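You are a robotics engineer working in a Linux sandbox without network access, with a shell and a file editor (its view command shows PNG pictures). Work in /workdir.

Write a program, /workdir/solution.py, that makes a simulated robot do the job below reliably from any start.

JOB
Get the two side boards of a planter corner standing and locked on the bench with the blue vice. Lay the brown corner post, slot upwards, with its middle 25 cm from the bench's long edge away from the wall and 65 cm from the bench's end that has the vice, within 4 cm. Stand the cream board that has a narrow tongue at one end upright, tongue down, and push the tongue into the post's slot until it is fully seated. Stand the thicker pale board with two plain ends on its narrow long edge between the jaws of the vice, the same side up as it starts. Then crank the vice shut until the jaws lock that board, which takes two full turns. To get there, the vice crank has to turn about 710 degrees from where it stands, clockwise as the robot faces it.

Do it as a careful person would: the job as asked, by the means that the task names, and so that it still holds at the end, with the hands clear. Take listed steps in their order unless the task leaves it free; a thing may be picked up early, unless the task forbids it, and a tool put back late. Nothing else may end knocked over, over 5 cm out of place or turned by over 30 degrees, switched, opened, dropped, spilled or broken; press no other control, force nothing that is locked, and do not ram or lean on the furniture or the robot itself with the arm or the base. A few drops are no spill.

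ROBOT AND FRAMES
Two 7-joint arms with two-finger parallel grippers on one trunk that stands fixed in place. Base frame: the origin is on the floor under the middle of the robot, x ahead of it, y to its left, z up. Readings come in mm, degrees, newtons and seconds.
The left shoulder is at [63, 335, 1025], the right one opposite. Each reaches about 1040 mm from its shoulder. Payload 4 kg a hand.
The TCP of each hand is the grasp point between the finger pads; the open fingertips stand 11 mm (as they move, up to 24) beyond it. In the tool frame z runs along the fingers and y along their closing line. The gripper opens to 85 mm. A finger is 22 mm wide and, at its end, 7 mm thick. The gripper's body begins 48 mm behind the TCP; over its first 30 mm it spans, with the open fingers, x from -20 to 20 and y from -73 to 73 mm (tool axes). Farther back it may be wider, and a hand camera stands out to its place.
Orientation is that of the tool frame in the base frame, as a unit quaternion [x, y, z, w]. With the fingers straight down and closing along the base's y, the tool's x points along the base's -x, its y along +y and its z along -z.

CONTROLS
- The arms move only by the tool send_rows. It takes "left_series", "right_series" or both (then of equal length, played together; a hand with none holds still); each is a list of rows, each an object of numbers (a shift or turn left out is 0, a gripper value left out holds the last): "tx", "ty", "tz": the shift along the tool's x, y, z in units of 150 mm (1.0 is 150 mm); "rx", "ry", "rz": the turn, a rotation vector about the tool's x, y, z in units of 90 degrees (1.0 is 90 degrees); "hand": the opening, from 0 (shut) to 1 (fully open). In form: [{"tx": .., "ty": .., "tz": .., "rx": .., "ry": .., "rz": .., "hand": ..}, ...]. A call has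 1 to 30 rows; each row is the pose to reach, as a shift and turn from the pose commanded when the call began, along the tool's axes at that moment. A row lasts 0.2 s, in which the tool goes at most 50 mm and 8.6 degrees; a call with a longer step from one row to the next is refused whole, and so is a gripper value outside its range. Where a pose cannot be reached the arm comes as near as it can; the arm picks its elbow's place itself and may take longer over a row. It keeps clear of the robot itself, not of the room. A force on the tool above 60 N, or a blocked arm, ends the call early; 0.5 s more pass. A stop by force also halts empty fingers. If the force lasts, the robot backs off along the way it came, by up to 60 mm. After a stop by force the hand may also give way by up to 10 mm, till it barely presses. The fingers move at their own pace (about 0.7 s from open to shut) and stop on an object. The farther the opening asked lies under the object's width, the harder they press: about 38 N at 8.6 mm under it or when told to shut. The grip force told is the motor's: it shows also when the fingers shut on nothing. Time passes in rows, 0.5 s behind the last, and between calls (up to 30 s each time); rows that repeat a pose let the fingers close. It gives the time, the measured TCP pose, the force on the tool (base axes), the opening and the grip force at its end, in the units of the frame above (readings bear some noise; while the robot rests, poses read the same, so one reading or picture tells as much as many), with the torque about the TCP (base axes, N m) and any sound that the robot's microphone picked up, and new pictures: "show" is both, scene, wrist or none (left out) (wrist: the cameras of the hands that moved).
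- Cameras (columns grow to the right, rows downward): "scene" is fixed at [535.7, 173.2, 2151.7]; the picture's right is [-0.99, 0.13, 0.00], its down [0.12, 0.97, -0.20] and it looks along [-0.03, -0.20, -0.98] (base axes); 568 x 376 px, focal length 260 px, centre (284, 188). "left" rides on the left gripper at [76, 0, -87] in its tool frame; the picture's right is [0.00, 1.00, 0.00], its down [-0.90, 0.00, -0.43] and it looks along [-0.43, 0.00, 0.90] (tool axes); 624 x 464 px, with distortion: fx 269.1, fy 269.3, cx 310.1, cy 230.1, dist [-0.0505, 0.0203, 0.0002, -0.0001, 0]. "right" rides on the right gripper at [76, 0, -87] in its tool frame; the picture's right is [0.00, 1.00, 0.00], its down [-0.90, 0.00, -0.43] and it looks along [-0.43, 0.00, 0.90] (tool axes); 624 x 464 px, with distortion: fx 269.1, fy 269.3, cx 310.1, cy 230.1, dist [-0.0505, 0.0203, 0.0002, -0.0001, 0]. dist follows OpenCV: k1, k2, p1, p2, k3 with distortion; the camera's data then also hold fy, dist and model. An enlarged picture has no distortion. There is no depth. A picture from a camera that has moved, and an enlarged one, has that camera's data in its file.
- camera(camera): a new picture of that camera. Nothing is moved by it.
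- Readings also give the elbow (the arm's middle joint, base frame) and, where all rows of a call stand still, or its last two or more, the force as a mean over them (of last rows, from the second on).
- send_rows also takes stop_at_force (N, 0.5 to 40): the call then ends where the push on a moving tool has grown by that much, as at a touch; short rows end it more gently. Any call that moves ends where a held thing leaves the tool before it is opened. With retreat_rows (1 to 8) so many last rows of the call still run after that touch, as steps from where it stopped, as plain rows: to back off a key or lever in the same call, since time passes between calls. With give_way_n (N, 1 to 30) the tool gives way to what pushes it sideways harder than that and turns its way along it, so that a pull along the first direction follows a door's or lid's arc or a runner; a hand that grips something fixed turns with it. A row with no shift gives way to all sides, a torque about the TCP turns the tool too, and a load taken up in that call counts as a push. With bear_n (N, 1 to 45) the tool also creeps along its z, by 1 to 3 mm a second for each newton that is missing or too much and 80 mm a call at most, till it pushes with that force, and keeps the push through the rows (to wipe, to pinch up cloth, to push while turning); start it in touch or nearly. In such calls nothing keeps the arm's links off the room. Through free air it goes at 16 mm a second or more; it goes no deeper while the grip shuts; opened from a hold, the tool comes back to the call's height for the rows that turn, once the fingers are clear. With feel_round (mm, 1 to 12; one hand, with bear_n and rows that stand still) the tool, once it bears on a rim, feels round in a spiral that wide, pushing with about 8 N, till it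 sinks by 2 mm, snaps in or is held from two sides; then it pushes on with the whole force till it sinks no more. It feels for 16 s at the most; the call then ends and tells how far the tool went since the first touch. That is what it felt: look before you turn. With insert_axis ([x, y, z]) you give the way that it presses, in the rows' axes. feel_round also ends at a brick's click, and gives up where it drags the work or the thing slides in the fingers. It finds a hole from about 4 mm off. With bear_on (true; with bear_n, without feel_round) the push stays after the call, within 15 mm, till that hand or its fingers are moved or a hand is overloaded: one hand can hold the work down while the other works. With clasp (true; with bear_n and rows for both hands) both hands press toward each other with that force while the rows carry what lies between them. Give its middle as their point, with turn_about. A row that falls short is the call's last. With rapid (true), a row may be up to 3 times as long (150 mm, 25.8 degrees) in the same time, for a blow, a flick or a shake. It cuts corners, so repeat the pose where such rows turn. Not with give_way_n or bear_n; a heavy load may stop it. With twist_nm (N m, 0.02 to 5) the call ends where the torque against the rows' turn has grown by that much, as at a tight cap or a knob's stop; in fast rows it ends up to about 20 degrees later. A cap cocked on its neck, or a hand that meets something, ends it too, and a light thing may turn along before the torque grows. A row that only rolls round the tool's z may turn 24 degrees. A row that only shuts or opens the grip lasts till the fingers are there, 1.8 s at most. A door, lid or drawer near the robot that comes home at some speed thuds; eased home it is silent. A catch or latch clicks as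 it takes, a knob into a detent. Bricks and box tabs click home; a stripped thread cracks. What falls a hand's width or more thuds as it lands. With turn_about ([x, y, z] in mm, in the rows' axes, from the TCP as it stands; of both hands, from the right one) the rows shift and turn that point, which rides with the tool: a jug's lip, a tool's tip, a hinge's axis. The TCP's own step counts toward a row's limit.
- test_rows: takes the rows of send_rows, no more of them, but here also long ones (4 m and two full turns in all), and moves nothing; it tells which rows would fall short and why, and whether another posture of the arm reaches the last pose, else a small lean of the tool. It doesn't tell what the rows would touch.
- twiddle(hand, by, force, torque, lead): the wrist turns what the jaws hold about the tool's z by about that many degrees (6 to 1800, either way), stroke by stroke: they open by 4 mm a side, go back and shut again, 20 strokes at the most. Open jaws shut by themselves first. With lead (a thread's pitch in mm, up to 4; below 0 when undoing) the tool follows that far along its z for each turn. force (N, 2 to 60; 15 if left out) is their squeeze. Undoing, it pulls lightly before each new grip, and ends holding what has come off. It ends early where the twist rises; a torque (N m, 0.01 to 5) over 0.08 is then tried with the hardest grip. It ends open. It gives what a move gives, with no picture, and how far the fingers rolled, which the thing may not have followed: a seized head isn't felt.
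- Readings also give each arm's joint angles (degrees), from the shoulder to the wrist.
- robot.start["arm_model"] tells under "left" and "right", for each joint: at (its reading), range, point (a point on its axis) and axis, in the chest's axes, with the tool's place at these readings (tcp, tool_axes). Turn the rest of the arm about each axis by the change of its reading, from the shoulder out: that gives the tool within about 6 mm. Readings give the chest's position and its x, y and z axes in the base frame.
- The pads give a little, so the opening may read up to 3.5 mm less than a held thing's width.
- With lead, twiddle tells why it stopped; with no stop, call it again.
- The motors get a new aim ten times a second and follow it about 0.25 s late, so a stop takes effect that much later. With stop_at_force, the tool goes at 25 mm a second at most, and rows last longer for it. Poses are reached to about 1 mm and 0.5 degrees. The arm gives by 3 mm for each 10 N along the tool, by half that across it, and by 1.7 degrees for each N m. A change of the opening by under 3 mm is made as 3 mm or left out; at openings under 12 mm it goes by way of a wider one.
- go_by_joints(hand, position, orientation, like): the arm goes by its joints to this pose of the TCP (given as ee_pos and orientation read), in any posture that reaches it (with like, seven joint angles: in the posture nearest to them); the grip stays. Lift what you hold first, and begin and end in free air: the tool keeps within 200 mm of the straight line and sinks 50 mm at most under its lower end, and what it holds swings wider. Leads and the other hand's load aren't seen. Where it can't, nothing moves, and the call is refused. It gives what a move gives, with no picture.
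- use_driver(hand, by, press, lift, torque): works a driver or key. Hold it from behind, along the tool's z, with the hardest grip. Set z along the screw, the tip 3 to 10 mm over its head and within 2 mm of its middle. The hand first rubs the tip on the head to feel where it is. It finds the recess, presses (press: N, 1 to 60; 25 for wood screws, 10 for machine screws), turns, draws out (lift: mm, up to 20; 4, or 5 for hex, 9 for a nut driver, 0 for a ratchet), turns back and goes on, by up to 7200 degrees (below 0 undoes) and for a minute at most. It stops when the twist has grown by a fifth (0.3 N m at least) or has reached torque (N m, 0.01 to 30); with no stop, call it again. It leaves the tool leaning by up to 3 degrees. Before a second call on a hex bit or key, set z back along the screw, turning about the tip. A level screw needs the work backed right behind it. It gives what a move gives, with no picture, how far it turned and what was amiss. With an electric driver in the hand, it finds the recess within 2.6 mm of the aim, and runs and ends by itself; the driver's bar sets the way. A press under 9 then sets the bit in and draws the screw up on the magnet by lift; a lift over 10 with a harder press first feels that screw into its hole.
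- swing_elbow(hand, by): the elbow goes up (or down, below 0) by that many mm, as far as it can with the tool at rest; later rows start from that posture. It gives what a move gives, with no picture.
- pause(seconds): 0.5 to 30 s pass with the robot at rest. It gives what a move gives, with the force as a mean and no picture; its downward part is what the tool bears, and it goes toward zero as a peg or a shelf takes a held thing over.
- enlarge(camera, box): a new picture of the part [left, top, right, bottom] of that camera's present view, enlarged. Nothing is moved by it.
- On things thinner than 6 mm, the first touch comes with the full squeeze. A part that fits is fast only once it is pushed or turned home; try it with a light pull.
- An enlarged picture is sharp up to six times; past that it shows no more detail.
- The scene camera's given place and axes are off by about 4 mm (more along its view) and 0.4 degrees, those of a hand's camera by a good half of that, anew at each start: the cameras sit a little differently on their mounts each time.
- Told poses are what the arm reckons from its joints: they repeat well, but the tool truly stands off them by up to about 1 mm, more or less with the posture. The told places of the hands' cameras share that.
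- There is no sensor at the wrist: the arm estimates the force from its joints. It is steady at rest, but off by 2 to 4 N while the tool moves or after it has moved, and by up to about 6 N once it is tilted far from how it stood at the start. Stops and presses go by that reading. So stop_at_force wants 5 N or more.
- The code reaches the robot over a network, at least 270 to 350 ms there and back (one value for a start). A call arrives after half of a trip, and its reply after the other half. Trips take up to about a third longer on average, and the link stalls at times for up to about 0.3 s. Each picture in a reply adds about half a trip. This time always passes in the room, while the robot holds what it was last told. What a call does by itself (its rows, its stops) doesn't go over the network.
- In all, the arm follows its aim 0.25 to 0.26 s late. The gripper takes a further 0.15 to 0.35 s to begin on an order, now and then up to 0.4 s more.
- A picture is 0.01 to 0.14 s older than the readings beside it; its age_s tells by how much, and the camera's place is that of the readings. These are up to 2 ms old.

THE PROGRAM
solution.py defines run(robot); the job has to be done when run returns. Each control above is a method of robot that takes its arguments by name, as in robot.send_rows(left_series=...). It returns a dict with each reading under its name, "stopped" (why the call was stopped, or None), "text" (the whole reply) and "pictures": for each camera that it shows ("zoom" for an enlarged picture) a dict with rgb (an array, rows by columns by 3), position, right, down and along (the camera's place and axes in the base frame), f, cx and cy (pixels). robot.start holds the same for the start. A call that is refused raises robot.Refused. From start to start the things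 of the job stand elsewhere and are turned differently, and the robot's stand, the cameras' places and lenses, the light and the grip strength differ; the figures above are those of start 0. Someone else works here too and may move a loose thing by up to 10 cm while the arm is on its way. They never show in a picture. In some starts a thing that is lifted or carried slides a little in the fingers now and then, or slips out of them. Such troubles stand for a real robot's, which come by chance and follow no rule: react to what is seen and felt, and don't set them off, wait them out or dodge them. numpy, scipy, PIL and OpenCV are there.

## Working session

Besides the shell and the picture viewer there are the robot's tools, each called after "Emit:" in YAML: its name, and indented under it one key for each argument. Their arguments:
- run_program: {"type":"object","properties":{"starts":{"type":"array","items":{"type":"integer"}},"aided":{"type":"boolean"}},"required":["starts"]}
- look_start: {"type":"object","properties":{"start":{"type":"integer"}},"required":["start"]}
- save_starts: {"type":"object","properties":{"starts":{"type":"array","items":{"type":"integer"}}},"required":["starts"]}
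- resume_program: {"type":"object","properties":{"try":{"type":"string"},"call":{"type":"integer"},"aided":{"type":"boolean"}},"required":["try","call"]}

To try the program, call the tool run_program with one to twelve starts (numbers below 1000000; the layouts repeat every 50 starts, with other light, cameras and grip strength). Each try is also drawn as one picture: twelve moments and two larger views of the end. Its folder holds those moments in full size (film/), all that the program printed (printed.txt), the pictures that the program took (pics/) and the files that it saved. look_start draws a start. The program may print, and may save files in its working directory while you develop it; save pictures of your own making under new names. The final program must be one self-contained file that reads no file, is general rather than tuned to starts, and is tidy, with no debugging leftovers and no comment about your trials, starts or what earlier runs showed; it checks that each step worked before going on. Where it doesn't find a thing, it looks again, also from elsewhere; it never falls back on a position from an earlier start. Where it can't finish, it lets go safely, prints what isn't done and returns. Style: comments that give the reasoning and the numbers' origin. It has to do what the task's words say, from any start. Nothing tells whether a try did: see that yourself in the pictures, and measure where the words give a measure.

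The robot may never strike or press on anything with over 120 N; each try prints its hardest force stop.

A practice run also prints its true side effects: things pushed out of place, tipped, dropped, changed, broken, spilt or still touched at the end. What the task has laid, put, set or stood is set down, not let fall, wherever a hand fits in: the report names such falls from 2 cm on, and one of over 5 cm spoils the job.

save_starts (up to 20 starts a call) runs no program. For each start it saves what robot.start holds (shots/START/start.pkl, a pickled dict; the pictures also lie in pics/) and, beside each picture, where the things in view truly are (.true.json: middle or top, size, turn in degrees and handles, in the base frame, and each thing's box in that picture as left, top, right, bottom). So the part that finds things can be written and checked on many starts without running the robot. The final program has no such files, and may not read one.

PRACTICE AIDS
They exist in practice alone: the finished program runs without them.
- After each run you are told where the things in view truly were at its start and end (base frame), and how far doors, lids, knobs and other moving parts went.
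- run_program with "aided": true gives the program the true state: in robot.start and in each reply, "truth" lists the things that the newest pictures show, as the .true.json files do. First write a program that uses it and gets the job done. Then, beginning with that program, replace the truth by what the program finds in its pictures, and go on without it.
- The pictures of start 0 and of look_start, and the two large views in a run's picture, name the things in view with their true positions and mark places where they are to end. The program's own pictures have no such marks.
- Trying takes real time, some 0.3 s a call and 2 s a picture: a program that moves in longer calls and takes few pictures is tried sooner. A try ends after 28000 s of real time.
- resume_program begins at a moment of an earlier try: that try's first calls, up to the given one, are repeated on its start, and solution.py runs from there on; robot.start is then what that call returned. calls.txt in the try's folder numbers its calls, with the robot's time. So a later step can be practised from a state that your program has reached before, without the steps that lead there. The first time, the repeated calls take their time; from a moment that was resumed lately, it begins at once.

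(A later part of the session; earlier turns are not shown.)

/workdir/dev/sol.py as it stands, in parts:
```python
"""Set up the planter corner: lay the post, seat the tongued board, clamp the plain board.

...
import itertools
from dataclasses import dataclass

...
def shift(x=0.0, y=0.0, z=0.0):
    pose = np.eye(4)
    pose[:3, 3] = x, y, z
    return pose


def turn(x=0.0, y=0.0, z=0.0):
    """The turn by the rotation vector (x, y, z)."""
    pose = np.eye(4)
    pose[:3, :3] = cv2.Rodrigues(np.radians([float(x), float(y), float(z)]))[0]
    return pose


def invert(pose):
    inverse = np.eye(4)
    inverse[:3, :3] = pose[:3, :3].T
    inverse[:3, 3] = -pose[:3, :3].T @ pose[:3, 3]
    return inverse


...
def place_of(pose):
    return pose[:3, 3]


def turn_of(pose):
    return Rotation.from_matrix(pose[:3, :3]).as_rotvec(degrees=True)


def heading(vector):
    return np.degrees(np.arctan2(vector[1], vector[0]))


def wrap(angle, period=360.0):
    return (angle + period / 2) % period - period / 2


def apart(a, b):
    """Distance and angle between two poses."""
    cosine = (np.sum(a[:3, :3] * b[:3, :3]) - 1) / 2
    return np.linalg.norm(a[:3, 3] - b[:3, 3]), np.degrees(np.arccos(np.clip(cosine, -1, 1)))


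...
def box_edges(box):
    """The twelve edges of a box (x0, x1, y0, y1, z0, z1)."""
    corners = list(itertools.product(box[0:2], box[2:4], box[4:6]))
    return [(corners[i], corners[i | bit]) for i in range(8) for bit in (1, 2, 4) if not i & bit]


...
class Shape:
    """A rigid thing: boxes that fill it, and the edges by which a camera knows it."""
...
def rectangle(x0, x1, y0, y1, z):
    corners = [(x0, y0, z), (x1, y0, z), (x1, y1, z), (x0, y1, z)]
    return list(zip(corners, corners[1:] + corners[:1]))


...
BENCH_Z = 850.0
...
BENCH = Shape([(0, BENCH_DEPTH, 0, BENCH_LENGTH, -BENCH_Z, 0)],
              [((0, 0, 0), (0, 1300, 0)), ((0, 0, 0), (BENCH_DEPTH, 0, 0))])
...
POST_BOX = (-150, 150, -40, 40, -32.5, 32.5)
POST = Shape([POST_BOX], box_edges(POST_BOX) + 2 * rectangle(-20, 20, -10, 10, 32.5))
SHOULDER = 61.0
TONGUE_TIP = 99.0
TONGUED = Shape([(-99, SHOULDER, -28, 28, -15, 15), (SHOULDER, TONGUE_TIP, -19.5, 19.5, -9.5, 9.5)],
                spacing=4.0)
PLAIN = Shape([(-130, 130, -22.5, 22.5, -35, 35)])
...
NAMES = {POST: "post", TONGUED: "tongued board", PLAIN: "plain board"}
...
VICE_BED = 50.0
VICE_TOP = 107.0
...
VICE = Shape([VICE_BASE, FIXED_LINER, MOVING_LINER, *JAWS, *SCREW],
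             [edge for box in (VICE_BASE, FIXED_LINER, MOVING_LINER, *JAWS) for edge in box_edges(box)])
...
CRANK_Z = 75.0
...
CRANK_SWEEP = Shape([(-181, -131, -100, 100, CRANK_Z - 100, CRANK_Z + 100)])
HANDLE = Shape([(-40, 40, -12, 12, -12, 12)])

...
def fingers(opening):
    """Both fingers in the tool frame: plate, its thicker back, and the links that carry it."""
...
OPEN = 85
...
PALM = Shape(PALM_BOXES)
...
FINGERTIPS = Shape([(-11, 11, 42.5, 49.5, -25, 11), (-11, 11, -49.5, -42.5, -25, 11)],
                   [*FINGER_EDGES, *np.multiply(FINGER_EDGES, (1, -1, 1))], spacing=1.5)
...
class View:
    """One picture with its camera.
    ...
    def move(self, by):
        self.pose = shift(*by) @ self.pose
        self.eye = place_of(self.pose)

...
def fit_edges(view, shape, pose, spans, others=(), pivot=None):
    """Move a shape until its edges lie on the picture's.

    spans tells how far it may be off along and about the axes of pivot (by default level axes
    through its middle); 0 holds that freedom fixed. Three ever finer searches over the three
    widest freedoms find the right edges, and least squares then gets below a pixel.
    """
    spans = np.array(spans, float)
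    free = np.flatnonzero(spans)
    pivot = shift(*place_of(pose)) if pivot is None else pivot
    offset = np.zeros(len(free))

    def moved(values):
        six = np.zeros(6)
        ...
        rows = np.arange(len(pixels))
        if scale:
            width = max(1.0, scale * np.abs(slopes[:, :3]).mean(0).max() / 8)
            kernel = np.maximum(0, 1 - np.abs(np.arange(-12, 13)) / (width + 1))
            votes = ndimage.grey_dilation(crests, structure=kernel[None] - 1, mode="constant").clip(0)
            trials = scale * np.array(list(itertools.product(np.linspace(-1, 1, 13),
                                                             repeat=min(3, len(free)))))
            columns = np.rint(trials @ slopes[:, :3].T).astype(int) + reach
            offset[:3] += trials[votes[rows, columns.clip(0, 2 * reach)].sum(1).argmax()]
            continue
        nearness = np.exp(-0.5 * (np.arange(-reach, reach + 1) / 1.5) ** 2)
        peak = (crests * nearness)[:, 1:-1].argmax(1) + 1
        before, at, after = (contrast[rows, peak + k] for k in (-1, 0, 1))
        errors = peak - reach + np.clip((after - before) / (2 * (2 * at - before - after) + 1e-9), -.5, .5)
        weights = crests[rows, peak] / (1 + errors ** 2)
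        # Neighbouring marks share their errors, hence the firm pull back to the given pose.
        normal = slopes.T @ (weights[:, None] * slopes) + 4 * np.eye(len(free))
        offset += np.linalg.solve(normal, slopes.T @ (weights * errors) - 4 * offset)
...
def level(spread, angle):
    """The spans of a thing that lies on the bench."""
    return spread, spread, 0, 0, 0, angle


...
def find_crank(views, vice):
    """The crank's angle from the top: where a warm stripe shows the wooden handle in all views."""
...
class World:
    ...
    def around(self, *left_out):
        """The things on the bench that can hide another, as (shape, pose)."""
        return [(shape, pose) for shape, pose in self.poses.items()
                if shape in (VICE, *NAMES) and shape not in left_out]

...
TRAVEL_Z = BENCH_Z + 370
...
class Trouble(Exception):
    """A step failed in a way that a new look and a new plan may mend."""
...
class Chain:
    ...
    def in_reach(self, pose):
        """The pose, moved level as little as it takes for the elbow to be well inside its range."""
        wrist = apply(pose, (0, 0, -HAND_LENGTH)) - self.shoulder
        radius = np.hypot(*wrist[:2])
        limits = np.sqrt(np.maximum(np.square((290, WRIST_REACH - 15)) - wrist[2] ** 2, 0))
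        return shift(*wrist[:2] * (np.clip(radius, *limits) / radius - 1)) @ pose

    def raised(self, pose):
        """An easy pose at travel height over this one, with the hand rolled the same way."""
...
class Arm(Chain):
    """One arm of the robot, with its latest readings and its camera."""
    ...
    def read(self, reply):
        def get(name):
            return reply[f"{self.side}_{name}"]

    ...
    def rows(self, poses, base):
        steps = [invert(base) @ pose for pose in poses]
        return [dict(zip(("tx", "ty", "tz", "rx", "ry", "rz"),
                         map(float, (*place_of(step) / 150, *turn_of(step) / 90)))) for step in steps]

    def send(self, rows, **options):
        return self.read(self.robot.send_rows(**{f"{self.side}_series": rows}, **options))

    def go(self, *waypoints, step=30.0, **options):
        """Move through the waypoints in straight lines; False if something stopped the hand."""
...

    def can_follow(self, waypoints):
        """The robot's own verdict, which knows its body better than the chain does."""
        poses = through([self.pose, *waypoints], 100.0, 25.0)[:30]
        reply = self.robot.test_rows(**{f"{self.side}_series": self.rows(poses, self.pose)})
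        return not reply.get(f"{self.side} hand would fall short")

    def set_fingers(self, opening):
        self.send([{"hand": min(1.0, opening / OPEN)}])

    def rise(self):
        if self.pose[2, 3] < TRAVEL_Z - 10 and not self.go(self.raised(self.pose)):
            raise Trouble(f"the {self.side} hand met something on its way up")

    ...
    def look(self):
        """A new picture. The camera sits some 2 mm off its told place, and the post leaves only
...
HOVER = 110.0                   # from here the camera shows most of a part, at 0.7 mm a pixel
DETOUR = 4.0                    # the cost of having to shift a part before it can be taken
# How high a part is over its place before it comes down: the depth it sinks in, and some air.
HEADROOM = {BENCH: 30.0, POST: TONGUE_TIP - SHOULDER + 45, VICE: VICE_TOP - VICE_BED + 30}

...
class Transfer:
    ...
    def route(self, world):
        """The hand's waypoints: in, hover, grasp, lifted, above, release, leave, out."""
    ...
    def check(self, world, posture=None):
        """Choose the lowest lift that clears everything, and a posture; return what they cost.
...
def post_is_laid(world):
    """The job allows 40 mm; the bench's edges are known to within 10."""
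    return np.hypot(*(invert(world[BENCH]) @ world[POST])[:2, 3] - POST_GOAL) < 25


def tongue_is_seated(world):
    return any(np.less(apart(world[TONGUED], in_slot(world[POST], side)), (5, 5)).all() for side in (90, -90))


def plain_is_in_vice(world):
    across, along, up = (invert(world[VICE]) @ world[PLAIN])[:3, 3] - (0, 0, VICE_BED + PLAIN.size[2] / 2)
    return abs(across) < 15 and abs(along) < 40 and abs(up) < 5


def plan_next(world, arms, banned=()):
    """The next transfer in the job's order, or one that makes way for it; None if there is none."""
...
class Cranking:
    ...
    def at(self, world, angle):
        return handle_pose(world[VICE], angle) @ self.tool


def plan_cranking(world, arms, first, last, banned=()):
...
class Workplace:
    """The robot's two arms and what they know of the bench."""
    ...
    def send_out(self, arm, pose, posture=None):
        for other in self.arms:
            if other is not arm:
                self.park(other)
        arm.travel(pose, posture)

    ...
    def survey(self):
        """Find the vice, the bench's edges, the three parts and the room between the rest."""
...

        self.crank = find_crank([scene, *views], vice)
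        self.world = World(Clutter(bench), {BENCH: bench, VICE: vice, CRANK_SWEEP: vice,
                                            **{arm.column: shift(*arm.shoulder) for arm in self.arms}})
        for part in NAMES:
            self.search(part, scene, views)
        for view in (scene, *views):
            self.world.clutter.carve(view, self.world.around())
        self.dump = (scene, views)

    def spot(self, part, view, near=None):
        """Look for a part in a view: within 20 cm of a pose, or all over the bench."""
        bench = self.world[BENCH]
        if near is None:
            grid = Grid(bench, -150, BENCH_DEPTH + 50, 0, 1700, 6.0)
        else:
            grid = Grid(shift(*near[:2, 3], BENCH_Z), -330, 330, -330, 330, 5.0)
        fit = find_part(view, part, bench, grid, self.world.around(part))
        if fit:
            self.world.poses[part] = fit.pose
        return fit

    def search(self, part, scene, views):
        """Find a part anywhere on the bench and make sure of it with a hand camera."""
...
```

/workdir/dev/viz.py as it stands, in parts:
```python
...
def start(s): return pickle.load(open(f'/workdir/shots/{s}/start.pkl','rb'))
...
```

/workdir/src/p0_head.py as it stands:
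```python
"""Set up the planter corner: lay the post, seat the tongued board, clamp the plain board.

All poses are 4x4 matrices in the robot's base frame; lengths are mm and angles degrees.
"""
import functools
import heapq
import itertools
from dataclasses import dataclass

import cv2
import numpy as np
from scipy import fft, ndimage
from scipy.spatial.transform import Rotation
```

View /workdir/start0/pics/000_scene.png

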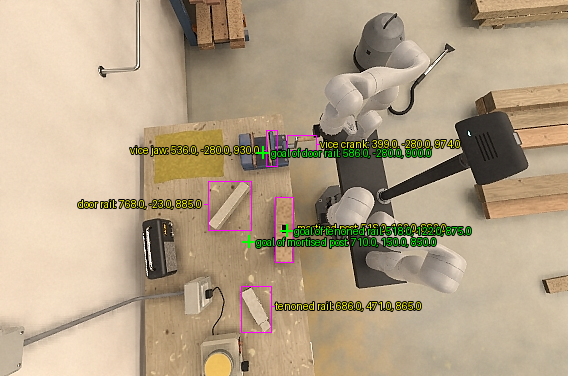

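```bash
cd /workdir; cat > src/p8_job.py <<'EOF'


# ---------------------------------------------------------------------------- the job

NEAR = 65.0         # from here the open fingers are just clear of a part, and take a last look
SHUT_TURN = 710.0   # of the crank, as the job says
LOCKED = 30.0       # N along the handle's way; turning it freely takes half of that at most


class Moved(Trouble):
    """A part is not where it was thought to be. The plan was not at fault."""


class Job(Workplace):

    def __init__(self, robot):
        super().__init__(robot)
        self.turned = 0.0
        self.locked = False

    def follow(self, part, view, distance, angle):
        """Take a part's pose from a closer look, unless it has moved by more than is given."""
        before = self.world[part]
        if not self.spot(part, view, before):
            raise Moved(f"the {NAMES[part]} is not to be seen under the hand")
        if not np.less(apart(before, self.world[part]), (distance, angle)).all():
            raise Moved(f"the {NAMES[part]} has moved")

    def take(self, plan):
        """Come down to the part in two stages, with a look after each, and shut the fingers."""
        arm, part, grip = plan.arm, plan.part, plan.grip

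        def short_of_grasp(*distances):
            return [self.world[part] @ grip.tool @ shift(z=-distance) for distance in distances]

        self.send_out(arm, plan.route(self.world)[0], plan.posture)
        arm.move(*short_of_grasp(HOVER))
        self.follow(part, arm.look(), 15, 8)
        if plan.check(self.world, arm.joints) == np.inf or not arm.can_follow(plan.route(self.world)[1:-1]):
            raise Trouble(f"the {arm.side} arm can't make that way with the {NAMES[part]}")
        arm.set_fingers(grip.opening)
        if arm.feel(*short_of_grasp(HOVER, NEAR)):
            raise Trouble(f"the hand met something over the {NAMES[part]}")
        self.follow(part, arm.look(), 5, 3)
        if arm.feel(*short_of_grasp(NEAR, 0)):
            raise Trouble(f"the fingers did not get round the {NAMES[part]}")
        arm.set_fingers(0)
        if not self.holds(plan):
            raise Trouble(f"the fingers shut to {arm.opening:.0f} mm on the {NAMES[part]}")

    @staticmethod
    def holds(plan):
        """The pads give by up to 3.5 mm. A leaning hand may tip the part square to its pads."""
        return plan.part.size[1] - 5 < plan.arm.opening < plan.grip.width + 4

    def see_held(self, plan):
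        """A part can slide and tip between the pads: look how it sits now, and return the view."""
        arm, part = plan.arm, plan.part
        view = arm.look()
        pose = arm.pose @ invert(plan.grip.tool)
        pivot = shift(*place_of(arm.pose) - place_of(pose)) @ pose
        fit = fit_edges(view, part, pose, (15, 0, 15, 0, 12, 0), self.world.around(part), pivot)
        if not self.holds(plan) or fit.support < 0.5:
            raise Trouble(f"the {NAMES[part]} does not sit in the hand as it should")
        if plan.base is POST:
            # With all freedoms let go a little, the camera's own error is in this fit as it is
            # in the slot's, and cancels.
            fit = fit_edges(view, part, fit.pose, (2, 2, 2, 1, 1, 1), self.world.around(part),
                            fit.pose @ shift(x=TONGUE_TIP))
        plan.grip = replace(plan.grip, tool=invert(fit.pose) @ arm.pose)
        return view

    def see_base(self, plan, view):
        """Measure the slot or the vice in the same picture as the part that is to go in."""
        base, before = plan.base, self.world[plan.base]
        others = [*self.world.around(plan.part, base), (plan.part, plan.arm.pose @ invert(plan.grip.tool))]
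        fit = fit_edges(view, SLOT if base is POST else VICE, before, level(8, 3), others)
        if fit.support < 0.6:
            raise Moved(f"the place for the {NAMES[plan.part]} is not to be seen under it")
        self.world.poses[base] = fit.pose
        plan.goal = fit.pose @ invert(before) @ plan.goal

    def set_down(self, plan):
        """Line the part up just over its place and let it down until it bears there."""
        arm = plan.arm

        def over(height):
            return shift(z=height) @ plan.goal @ plan.grip.tool

        def height_now():
            return arm.pose[2, 3] - over(0)[2, 3]

        rim = DEPTH[plan.base] + 8
        self.see_held(plan)
        arm.move(over(height_now()), over(HEADROOM[plan.base]))
        for attempt in range(3):
            arm.feel(over(rim))
            for _ in range(3 if plan.base is not BENCH else 0):
                self.see_base(plan, self.see_held(plan))
                if apart(arm.pose, over(height_now()))[0] < 1.5:
                    break
                arm.feel(over(rim))
            arm.feel(over(rim - 4), over(-6))
            if plan.base is POST:
                if height_now() > DEPTH[POST] - 4:
                    arm.feel_round()
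                arm.press(25)
            self.see_held(plan)
            if abs(height_now()) < 3:
                return
            arm.move(shift(z=rim + 10 - height_now()) @ arm.pose, step=8)
        raise Trouble(f"the {NAMES[plan.part]} does not go down into its place")

    def let_go(self, plan):
        """Open the fingers no wider than there is room for, and draw them off."""
        arm = plan.arm
        self.world.poses[plan.part] = plan.goal
        arm.set_fingers(plan.part.size[1] + 6 if plan.base is VICE else plan.grip.opening)
        arm.move(arm.pose @ shift(z=-40), step=10)
        arm.move(arm.pose @ shift(z=40 - HOVER))
        arm.set_fingers(OPEN)

    def transfer(self, plan):
        arm, part = plan.arm, plan.part
        self.take(plan)
        grasp, lifted, above = plan.route(self.world)[2:5]
        if plan.grip.drags:
            arm.move(above, step=15)
        else:
            way_back = [lifted]
            try:
                arm.move(shift(z=25) @ grasp, step=10)
                self.see_held(plan)
                arm.move(lifted)
                way_back.insert(0, above)
                arm.move(above)
                self.set_down(plan)
            except Trouble:
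                if self.holds(plan):
                    self.put_back(plan, way_back)
                raise
        self.let_go(plan)
        view = arm.look()
        if plan.base is BENCH:
            self.follow(part, view, 25, 10)
        elif not self.confirm(part, view):
            del self.world.poses[part]
            raise Trouble(f"the {NAMES[part]} did not stay in its place")

    def put_back(self, plan, way):
        """Carry the part back and set it down where it came from."""
        arm = plan.arm
        home = replace(plan, goal=self.world[plan.part], base=BENCH)
        arm.move(*way)
        down = home.goal @ home.grip.tool
        arm.feel(shift(z=25) @ down, shift(z=-10) @ down)
        self.let_go(home)

    def back_off(self, arm):
        """After a failed step: open, leave along the fingers, and rise."""
        if arm.pose[2, 3] < TRAVEL_Z - 10:
            if arm.squeeze > 10:
                arm.set_fingers(max(arm.opening + 15, 60))
            arm.go(arm.in_reach(arm.pose @ shift(z=-NEAR)), step=15)
            arm.rise()
        arm.set_fingers(OPEN)

    def crank_angle(self, plan, expected):
        """The crank's angle by the hand that holds it, counting the turns as expected."""
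        _, y, z = place_of(invert(self.world[VICE]) @ plan.arm.pose @ invert(plan.tool))
        return expected + wrap(np.degrees(np.arctan2(-y, z - CRANK_Z)) - expected)

    def take_handle(self, plan):
        arm, world = plan.arm, self.world
        hover = plan.at(world, self.crank) @ shift(z=-HOVER)
        self.send_out(arm, arm.raised(hover), plan.posture)
        arm.move(hover)
        angle = find_crank([arm.look()], world[VICE])
        if angle is None or abs(wrap(angle - self.crank)) > 20:
            raise Trouble("the crank's handle is not to be seen under the hand")
        self.crank += wrap(angle - self.crank)
        grasp = plan.at(world, self.crank)
        circle = [plan.at(world, self.crank + more) for more in range(0, 361, 45)]
        if not arm.can_follow(circle):
            raise Trouble(f"the {arm.side} arm can't go round with the crank")
        arm.move(grasp @ shift(z=-NEAR))
        if arm.feel(grasp):
            raise Trouble("the fingers did not get round the crank's handle")
        idle = arm.force
        arm.set_fingers(0)
        if abs(arm.opening - HANDLE_WIDTH) > 5:
            raise Trouble(f"the fingers shut to {arm.opening:.0f} mm on the crank's handle")
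        return idle

    def shut_vice(self, plan):
        """Lead the handle round: briskly at first, then in small steps until it goes hard."""
        arm, world = plan.arm, self.world
        idle = self.take_handle(plan)
        led = self.crank = self.crank_angle(plan, self.crank)

        def lead_on(by):
            """Rows count from the pose last ordered, so the arm's give does not add up."""
            angles = np.linspace(led, led + by, int(abs(by) // 8) + 2)[1:]
            arm.send(arm.rows([plan.at(world, angle) for angle in angles], plan.at(world, led)))
            now = self.crank_angle(plan, led + by)
            self.turned, self.crank = self.turned + now - self.crank, now
            if arm.stopped or abs(arm.opening - HANDLE_WIDTH) > 5:
                raise Trouble(f"the hand lost the crank after {self.turned:.0f} degrees")
            onward = place_of(plan.at(world, now + 1)) - place_of(plan.at(world, now - 1))
            return led + by, (idle - arm.force) @ onward / np.linalg.norm(onward)

        # The force grows by 3 N a degree once the jaws meet the board.
        resistance = 0
        while resistance < LOCKED and self.turned < SHUT_TURN + 40:
            led, resistance = lead_on(np.clip(SHUT_TURN - 12 - self.turned, 3, 90))
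        self.locked = resistance >= LOCKED and self.turned > SHUT_TURN - 25
        lead_on(-0.7 * (led - self.crank))
        arm.set_fingers(OPEN)
        arm.move(arm.pose @ shift(z=-HOVER), step=20)
        if not self.locked:
            raise Trouble(f"the vice has not locked after {self.turned:.0f} degrees")

    def undone(self):
        world = self.world
        steps = {"lay the post": world and POST in world.poses and post_is_laid(world),
                 "seat the tongued board": world and TONGUED in world.poses and tongue_is_seated(world),
                 "stand the plain board in the vice": world and PLAIN in world.poses and plain_is_in_vice(world),
                 "lock the vice": self.locked}
        return [step for step, done in steps.items() if not done]

    def work(self):
        """Look, plan one step and do it, until nothing is left. A plan that fails is not used again."""
        self.survey()
        banned, banned_holds = [], []
        for _ in range(16):
            if not (undone := self.undone()):
                return
            cranking = undone == ["lock the vice"]
            if cranking:
                last = self.crank + SHUT_TURN - self.turned
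                plan = plan_cranking(self.world, self.arms, self.crank, last, banned_holds)
            else:
                plan = plan_next(self.world, self.arms, banned)
            if plan is None:
                raise Trouble(f"no way is left to {undone[0]}")
            try:
                self.shut_vice(plan) if cranking else self.transfer(plan)
            except Trouble as trouble:
                print(f"Trying again: {trouble}.")
                if cranking:
                    banned_holds.append(plan)
                elif not isinstance(trouble, Moved) and plan.part in self.world.poses:
                    banned.append((plan.arm, self.world[plan.part] @ plan.grip.tool, plan.goal @ plan.grip.tool))
                self.back_off(plan.arm)
            self.review()


def run(robot):
    job = Job(robot)
    try:
        job.work()
    except (Trouble, robot.Refused) as trouble:
        print(f"Giving up: {trouble}.")
        for arm in job.arms:
            job.back_off(arm)
    undone = job.undone()
    print(f"Not done: {', '.join(undone)}." if undone else "The job is done.")
EOF
python3 - <<'EOF'
import re
def sub(path, a, b, n=1):
    s=open(path).read(); assert a in s, (path,a); open(path,'w').write(s.replace(a,b,n))
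sub('src/p0_head.py','from dataclasses import dataclass','from dataclasses import dataclass, replace')
sub('src/p2_things.py','''POST = Shape([POST_BOX], box_edges(POST_BOX) + 2 * rectangle(-20, 20, -10, 10, 32.5))
''','''SLOT_RIM = rectangle(-20, 20, -10, 10, 32.5)
POST = Shape([POST_BOX], box_edges(POST_BOX) + 2 * SLOT_RIM)
SLOT = Shape([POST_BOX], [((-90, y, 32.5), (90, y, 32.5)) for y in (-40, 40)] + 4 * SLOT_RIM, spacing=3.0)
''')
sub('src/p2_things.py','HANDLE = Shape([(-40, 40, -12, 12, -12, 12)])','HANDLE_WIDTH = 24.0')
sub('src/p3_vision.py','''through its middle); 0 holds that freedom fixed. Three ever finer searches over the three
    widest freedoms find''','''through its middle); 0 holds that freedom fixed. Three ever finer searches over the first
    three freedoms find''')
sub('src/p3_vision.py','''            offset[:3] += trials[votes[rows, columns.clip(0, 2 * reach)].sum(1).argmax()]
''','''            # A freedom that no edge in sight tells about is to stay where it is.
            scores = votes[rows, columns.clip(0, 2 * reach)].sum(1) - np.abs(offset[:3] + trials).sum(1)
            offset[:3] += trials[scores.argmax()]
''')
sub('src/p5_arm.py','''    def can_follow(self, waypoints):''','''    def move(self, *waypoints, step=30.0):
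        """Move through what should be free air."""
        if not self.go(*waypoints, step=step):
            raise Trouble(f"the {self.side} hand was stopped ({self.stopped})")

    def feel(self, *waypoints):
        """Move slowly; True if the hand or its load touched something on the way.

        The force reading is off by up to 4 N in motion, so a touch is 10 N.
        """
        return not self.go(*waypoints, step=5.0, stop_at_force=10)

    def downward(self):
        return (-self.pose[2, :3]).tolist()

    def press(self, force):
        """Push straight down with a force for a moment."""
        self.send([{}] * 5, bear_n=force, insert_axis=self.downward())

    def feel_round(self):
        self.send([{}], bear_n=15, feel_round=4, insert_axis=self.downward())

    def can_follow(self, waypoints):''')
sub('src/p6_plan.py','''# How high a part is over its place before it comes down: the depth it sinks in, and some air.
HEADROOM = {BENCH: 30.0, POST: TONGUE_TIP - SHOULDER + 45, VICE: VICE_TOP - VICE_BED + 30}''','''# How deep a part sinks into its place, and how high over that place it is carried.
DEPTH = {BENCH: 0.0, POST: TONGUE_TIP - SHOULDER, VICE: VICE_TOP - VICE_BED}
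HEADROOM = {BENCH: 30.0, POST: DEPTH[POST] + 45, VICE: DEPTH[VICE] + 30}''')
sub('src/p7_survey.py','''        if fit:
            self.world.poses[part] = fit.pose
        return fit
''','''        if fit:
            # Both ends of the post and of the plain board look alike; keep them as they were named.
            if part is not TONGUED and near is not None and fit.pose[:3, 0] @ near[:3, 0] < 0:
                fit.pose = fit.pose @ turn(z=180)
            self.world.poses[part] = fit.pose
        return fit

    def confirm(self, part, view):
        """Whether a board is seen standing where it was put."""
        fit = fit_edges(view, part, self.world[part], level(8, 3), self.world.around(part))
        return fit.support > 0.6

    def review(self):
        """Check in a scene picture that the loose parts lie where they did; else find them anew."""
        scene = self.scene()
        for part in NAMES:
            before = self.world.poses.get(part)
            if before is None:
                self.search(part, scene, [])
            elif before[2, 3] < BENCH_Z + part.size[2]:
                fit = self.spot(part, scene, before)
                self.world.poses[part] = before
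                if not fit or not np.less(apart(fit.pose, before), (15, 8)).all():
                    self.search(part, scene, [])
''')
sub('src/p7_survey.py','''        self.dump = (scene, views)
''','')
EOF
cat > dev/r2.py <<'EOF'


# ======================= development hooks (not part of the final program)
import pickle, time, sys
np.set_printoptions(suppress=True, precision=1, linewidth=200)
_TN = {POST: 'mortised post', TONGUED: 'tenoned rail', PLAIN: 'door rail'}
_KEY = {BENCH: 'bench', VICE: 'vice', CRANK_SWEEP: 'sweep', POST: 'post', PLAIN: 'plain', TONGUED: 'tongued', SLOT: 'slot', FINGERTIPS: 'tips', PALM: 'palm'}
_log = open('log.txt', 'w'); _S = dict(truth={}, n=0, t=0, calls=0); _fits = []
def L(*a): print('%5.0f c%d' % (_S['t'], _S['calls']), *a, file=_log, flush=True)
def _say(t):
    if t is None: return '-'
    if isinstance(t, Cranking): return 'crank %s %.1f %s' % (t.arm.side, t.cost, t.tool[:3, 2].round(2).tolist())
    g = t.grip.tool; tilt = np.degrees(np.arctan2(g[0, 2], -g[2, 2])); lean = np.degrees(np.arcsin(g[2, 1]))
    return '%s%s%s%.1f t%d x%d%s%s h%d' % (NAMES[t.part][:2], {BENCH: 'b', POST: 'S', VICE: 'V'}[t.base], t.arm.side[0].upper(), t.cost, round(tilt), g[0, 3], ' l%d' % round(lean) if abs(lean) > 1 else '', ' drag' if t.grip.drags else '', t.lift)
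class _Spy:
    def __init__(s, r): s.r = r; s.start = r.start; s.Refused = r.Refused; s.note(r.start)
    def note(s, rep):
        for t in rep.get('truth', []): _S['truth'][t['name']] = t
        _S['t'] = rep.get('time_s', _S['t'])
    def __getattr__(s, name):
        def call(**k):
            try: rep = getattr(s.r, name)(**k)
            except s.Refused as e: L('REFUSED', name, e); raise
            _S['calls'] += 1; s.note(rep)
            if name == 'camera': _S['pic'] = rep['pictures'][k['camera']]; _S['n'] += 1
            if name == 'send_rows':
                h = 'left' if 'left_series' in k else 'right'; rows = k[h + '_series']
                L(' ', h[0], len(rows), {a: b for a, b in k.items() if 'series' not in a and a != 'insert_axis'} or '', rows[0] if 'hand' in rows[0] else '', np.array(rep[h + '_ee_pos']), 'F', np.array(rep[h + '_ft_force']), 'w', rep[h + '_gripper_width'], rep[h + '_gripper_force'], rep['stopped'] or '', *[(a, b) for a, b in rep.items() if 'sound' in a or 'hear' in a or 'felt' in a])
            if name == 'test_rows' and any('short' in a for a in rep): L('test', rep['text'][:300])
            return rep
        return call
_view_init = View.__init__
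def _init(s, picture, correction=np.eye(4), blinds=()):
    _view_init(s, picture, correction, blinds); s.n = _S['n']; s.args = (picture, correction, [p for _, p in blinds][:1], _S.get('opening'))
View.__init__ = _init
_look = Arm.look
def _l(s):
    _S['opening'] = s.opening; v = _look(s); _S['tool'] = s.pose
    return v
Arm.look = _l
_fit_edges = fit_edges
def _err(shape, pose):
    t = _S['truth'].get(_TN.get(POST if shape is SLOT else shape))
    if not t: return ''
    return 'err %s yaw %.1f tilt %s/%.1f' % (place_of(pose) - t['centre'], wrap(heading(pose[:, 1]) - 90 - t['yaw'], 180), t.get('tilt'), np.degrees(np.arccos(min(1, abs(pose[2, 2])))))
_views = {}
def fit_edges(view, shape, pose, spans, others=(), pivot=None):
    f = _fit_edges(view, shape, pose, spans, others, pivot); who = sys._getframe(1).f_code.co_name
    if shape is not FINGERTIPS:
        _views[view.n] = (view.args, view.pose)
        _fits.append(dict(n=view.n, who=who, shape=_KEY[shape], pose=pose, spans=spans, others=[(_KEY[s], p) for s, p in others], pivot=pivot, out=f.pose, support=f.support, truth=dict(_S['truth'])))
    if who not in ('find_part', 'look', '<listcomp>'):
        L('fit', view.n, who, _KEY[shape], 'sup %.2f sight %.2f' % (f.support, f.in_sight), 'by', place_of(invert(pose) @ f.pose), turn_of(invert(pose) @ f.pose), _err(shape, f.pose))
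    return f
_spot = Workplace.spot
def _sp(s, part, view, near=None):
    f = _spot(s, part, view, near); _views[view.n] = (view.args, view.pose)
    _fits.append(dict(n=view.n, who='spot', shape=_KEY[part], pose=near, others=[(_KEY[a], p) for a, p in s.world.around(part)], bench=s.world[BENCH], out=f and f.pose, support=f and f.support, truth=dict(_S['truth'])))
    L('spot', view.n, _KEY[part], *(['sup %.2f sight %.2f' % (f.support, f.in_sight), _err(part, f.pose)] if f else ['NONE']))
    return f
Workplace.spot = _sp
_worlds = []
def _wrap(name):
    inner = globals()[name]
    def f(world, *a):
        t = time.time(); p = inner(world, *a); L('PLAN', _say(p), '%.0fs' % (time.time() - t)); _S.setdefault('plans', []).append(_say(p))
        _worlds.append(dict(poses={_KEY[k]: v for k, v in world.poses.items() if k in _KEY}, solid=np.packbits(world.clutter.solid), shape=world.clutter.solid.shape))
        return p
    globals()[name] = f
_wrap('plan_next'); _wrap('plan_cranking')
_print = print
def print(*a, **k):
    _print(*a, **k)
    if not k: L('##', *a)
_run = run
def run(robot):
    t = time.time()
    try: _run(_Spy(robot))
    finally:
        _print(' | '.join(_S.get('plans', [])), 'sim %.0f s, %d calls, %d pics' % (_S['t'], _S['calls'], _S['n']))
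        pickle.dump(dict(views=_views, fits=_fits, worlds=_worlds, start={k: v for k, v in robot.start.items() if k != 'pictures'}), open('dump.pkl', 'wb'))
EOF
cat > dev/mk.sh <<'EOF'
#!/bin/sh
# development build: program + hooks
cd /workdir; sh dev/build.sh; cat dev/sol.py dev/r2.py > solution.py; python3 -m py_compile solution.py; rm -rf __pycache__
EOF
sh dev/mk.sh
```

```text
(no output)
```

Emit:
run_program:
  starts: [0]
  aided: true

```text
start 0: the program ran to its end; ended at 787 s after 346 calls; force stops 0; side effects: none; picture: runs/014_start0/film.png
truly, at the start (base frame, mm): mortised post middle [518.0, 122.0, 882.0], turned -98.0 degrees; joinery bench top top [830.0, 500.0, 850.0], turned -90.0 degrees; tenoned rail middle [686.0, 471.0, 865.0], turned 115.0 degrees; mortise top [518.0, 122.0, 875.0], turned -98.0 degrees; door rail middle [768.0, -23.0, 885.0], turned -133.0 degrees; vice jaws top [586.0, -280.0, 900.0], turned -90.0 degrees; vice crank middle [399.0, -280.0, 974.0], turned to 0.0 degrees (shut 0.0, open 1800.0); vice jaw middle [536.0, -280.0, 930.0], slid to 0.0 (shut 0.0, open 50.0)
truly, at the end (base frame, mm): mortised post middle [713.0, 148.0, 882.0], turned -135.0 degrees; joinery bench top top [830.0, 500.0, 850.0], turned -90.0 degrees; tenoned rail middle [568.0, 413.0, 865.0], turned 115.0 degrees; mortise top [713.0, 148.0, 875.0], turned -135.0 degrees; door rail middle [768.0, -23.0, 885.0], turned -133.0 degrees; vice jaws top [586.0, -280.0, 900.0], turned -90.0 degrees; vice crank middle [399.0, -280.0, 974.0], turned to 0.0 degrees (shut 0.0, open 1800.0); wax warmer plug middle [878.0, 360.0, 980.0], turned -90.0 degrees
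truly, parts that move: vice crank turns from 0 (shut) to 1800 (open) degrees: 0 at the start, 0 to 0 on the way, 0 at the end; vice jaw slides from 0 (shut) to 50 (open) mm: 0 at the start, 0 to 0 on the way, 0 at the end; wax warmer switch turns from 0 (shut) to 90 (open) degrees: 0 at the start, 0 to 0 on the way, 0 at the end; radio volume knob turns from 0 (shut) to 270 (open) degrees: 0 at the start, 0 to 0 on the way, 0 at the end; radio tuning knob turns from 0 (shut) to 270 (open) degrees: 0 at the start, 0 to 0 on the way, 0 at the end
Trying again: the post has moved.
Trying again: the post has moved.
Trying again: the post has moved.
Trying again: the post has moved.
Trying again: the post has moved.
Trying again: the post has moved.
Trying again: the post has moved.
Trying again: the tongued board does not go down into its place.
Trying again: the tongued board has moved.
Trying again: the left arm fell short by 18 mm.
Trying again: the tongued board has moved.
Trying again: the tongued board has moved.
Trying again: the tongued board has moved.
Not done: seat the tongued board, stand the plain board in the vice, lock the vice.
pobL4.6 t15 x0 h30 | pobL4.6 t15 x0 h30 | pobL4.6 t15 x0 h30 | pobL4.6 t15 x0 h30 | pobL4.6 t15 x0 h30 | pobL4.6 t15 x0 h30 | pobL4.6 t15 x0 h30 | pobL4.6 t15 x0 h30 | tobL0.5 t0 x0 h30 | tobL0.5 t0 x0 h30 | toSL1.5 t35 x-15 h30 | toSL1.2 t35 x-15 h30 | tobL0.5 t0 x0 h30 | toSL0.8 t35 x-15 h30 | toSL0.8 t35 x-15 h30 | toSL0.8 t35 x-15 h30 sim 786 s, 346 calls, 82 pics
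```

```bash
cd /workdir; grep -v "^.\{6,11\}   [lr] " runs/014_start0/log.txt | cut -c1-170 | head -60
```

```text
    0 c0 fit 0 find_vice vice sup 0.90 sight 1.00 by [  1.9 -23.8   0. ] [ 0.   0.  -0.8] 
    0 c0 fit 0 find_vice vice sup 0.50 sight 1.00 by [  2.2 -25.4   0. ] [ 0.   0.  -4.5] 
    0 c0 fit 0 find_vice vice sup 0.89 sight 1.00 by [-1.7 39.1  0. ] [0.  0.  4.2] 
   24 c6 fit 2 find_vice vice sup 0.84 sight 1.00 by [-3.2  1.9  0. ] [0.  0.  0.9] 
   24 c6 fit 2 find_vice vice sup 0.35 sight 0.98 by [ -1.9 -22.4   0. ] [0. 0. 1.] 
   24 c6 fit 2 find_vice vice sup 0.83 sight 1.00 by [  1.7 -58.2   0. ] [0. 0. 1.] 
   24 c6 fit 1 survey vice sup 0.89 sight 1.00 by [ 3.2 -6.9  0. ] [ 0.   0.  -0.7] 
   24 c6 fit 1 survey bench sup 0.86 sight 0.89 by [ -1.  -18.3   0. ] [ 0.   0.  -0.6] 
   24 c6 fit 2 survey bench sup 0.68 sight 0.55 by [-1.4 -1.3  0. ] [0.  0.  0.4] 
   24 c6 spot 1 post sup 0.92 sight 1.00 err [ 6.3 -0.5  0.5] yaw -1.0 tilt 0/0.0
   38 c9 spot 3 post sup 0.90 sight 1.00 err [0.5 1.1 0.5] yaw 0.3 tilt 0/0.0
   38 c9 spot 1 tongued sup 0.96 sight 1.00 err [ 9.2 -3.7  0. ] yaw -1.0 tilt 0/0.0
   43 c12 spot 4 tongued sup 0.98 sight 1.00 err [-1.2  1.   0. ] yaw 0.3 tilt 0/0.0
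   43 c12 spot 1 plain sup 0.94 sight 1.00 err [ 3.9 -2.4  0. ] yaw -0.3 tilt 0/0.0
   55 c15 spot 5 plain sup 0.84 sight 1.00 err [ 1.5 -0.2  0. ] yaw 0.3 tilt 0/0.0
   55 c15 PLAN pobL4.6 t15 x0 h30 2s
   74 c19 spot 6 post sup 0.64 sight 0.82 err [ -4.7 -32.5   0.5] yaw 0.2 tilt 0/0.0
   74 c19 ## Trying again: the post has moved.
   87 c25 spot 7 post sup 0.92 sight 1.00 err [ 6.2 -0.4  0.5] yaw -0.9 tilt 0/0.0
   87 c25 spot 7 post sup 0.92 sight 1.00 err [ 6.3 -0.4  0.5] yaw -0.9 tilt 0/0.0
   95 c28 spot 8 post sup 0.89 sight 1.00 err [0.5 1.3 0.5] yaw 0.3 tilt 0/0.0
   95 c28 spot 7 tongued sup 0.96 sight 1.00 err [ 9.4 -3.7  0. ] yaw -1.3 tilt 0/0.0
   95 c28 spot 7 plain sup 0.94 sight 1.00 err [ 3.8 -2.6  0. ] yaw -0.3 tilt 0/0.0
   95 c28 PLAN pobL4.6 t15 x0 h30 2s
  109 c32 spot 9 post sup 0.62 sight 0.81 err [ -4.7 -35.8   0.5] yaw 0.2 tilt 0/0.0
  109 c32 ## Trying again: the post has moved.
  123 c38 spot 10 post sup 0.93 sight 1.00 err [ 6.3 -0.5  0.5] yaw -1.0 tilt 0/0.0
  123 c38 spot 10 post sup 0.93 sight 1.00 err [ 6.3 -0.5  0.5] yaw -0.9 tilt 0/0.0
  131 c41 spot 11 post sup 0.89 sight 1.00 err [0.7 0.8 0.5] yaw 0.3 tilt 0/0.0
  131 c41 spot 10 tongued sup 0.96 sight 1.00 err [ 9.3 -3.8  0. ] yaw -1.0 tilt 0/0.0
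  131 c41 spot 10 plain sup 0.94 sight 1.00 err [ 3.7 -2.6  0. ] yaw -0.3 tilt 0/0.0
  131 c41 PLAN pobL4.6 t15 x0 h30 2s
  144 c45 spot 12 post sup 0.65 sight 0.81 err [ -4.5 -32.4   0.5] yaw 0.2 tilt 0/0.0
  144 c45 ## Trying again: the post has moved.
  158 c51 spot 13 post sup 0.92 sight 1.00 err [ 6.2 -0.5  0.5] yaw -1.0 tilt 0/0.0
  158 c51 spot 13 post sup 0.92 sight 1.00 err [ 6.2 -0.4  0.5] yaw -1.0 tilt 0/0.0
  166 c54 spot 14 post sup 0.92 sight 1.00 err [0.6 0.9 0.5] yaw 0.3 tilt 0/0.0
  166 c54 spot 13 tongued sup 0.95 sight 1.00 err [ 9.9 -4.3  0. ] yaw -1.5 tilt 0/0.0
  166 c54 spot 13 plain sup 0.94 sight 1.00 err [ 3.7 -2.6  0. ] yaw -0.3 tilt 0/0.0
  166 c54 PLAN pobL4.6 t15 x0 h30 2s
  179 c58 spot 15 post sup 0.64 sight 0.81 err [ -4.6 -32.6   0.5] yaw 0.2 tilt 0/0.0
  179 c58 ## Trying again: the post has moved.
  193 c64 spot 16 post sup 0.92 sight 1.00 err [ 6.3 -0.4  0.5] yaw -1.0 tilt 0/0.0
  193 c64 spot 16 post sup 0.92 sight 1.00 err [ 6.3 -0.4  0.5] yaw -0.9 tilt 0/0.0
  201 c67 spot 17 post sup 0.91 sight 1.00 err [0.4 0.8 0.5] yaw 0.3 tilt 0/0.0
  201 c67 spot 16 tongued sup 0.95 sight 1.00 err [ 9.8 -4.2  0. ] yaw -1.5 tilt 0/0.0
  201 c67 spot 16 plain sup 0.94 sight 1.00 err [ 3.8 -2.6  0. ] yaw -0.3 tilt 0/0.0
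  201 c67 PLAN pobL4.6 t15 x0 h30 3s
  215 c71 spot 18 post sup 0.61 sight 0.81 err [ -5.2 -36.    0.5] yaw 0.2 tilt 0/0.0
  215 c71 ## Trying again: the post has moved.
  229 c77 spot 19 post sup 0.93 sight 1.00 err [ 6.3 -0.5  0.5] yaw -0.9 tilt 0/0.0
  229 c77 spot 19 post sup 0.93 sight 1.00 err [ 6.3 -0.5  0.5] yaw -0.9 tilt 0/0.0
  237 c80 spot 20 post sup 0.91 sight 1.00 err [0.5 1.  0.5] yaw 0.3 tilt 0/0.0
  237 c80 spot 19 tongued sup 0.96 sight 1.00 err [ 9.3 -3.9  0. ] yaw -1.0 tilt 0/0.0
  237 c80 spot 19 plain sup 0.95 sight 1.00 err [ 3.8 -2.6  0. ] yaw -0.3 tilt 0/0.0
  237 c80 PLAN pobL4.6 t15 x0 h30 2s
  251 c84 spot 21 post sup 0.65 sight 0.81 err [ -4.7 -32.5   0.5] yaw 0.2 tilt 0/0.0
  251 c84 ## Trying again: the post has moved.
  264 c90 spot 22 post sup 0.92 sight 1.00 err [ 6.2 -0.5  0.5] yaw -1.0 tilt 0/0.0
  264 c90 spot 22 post sup 0.92 sight 1.00 err [ 6.2 -0.5  0.5] yaw -1.0 tilt 0/0.0
```

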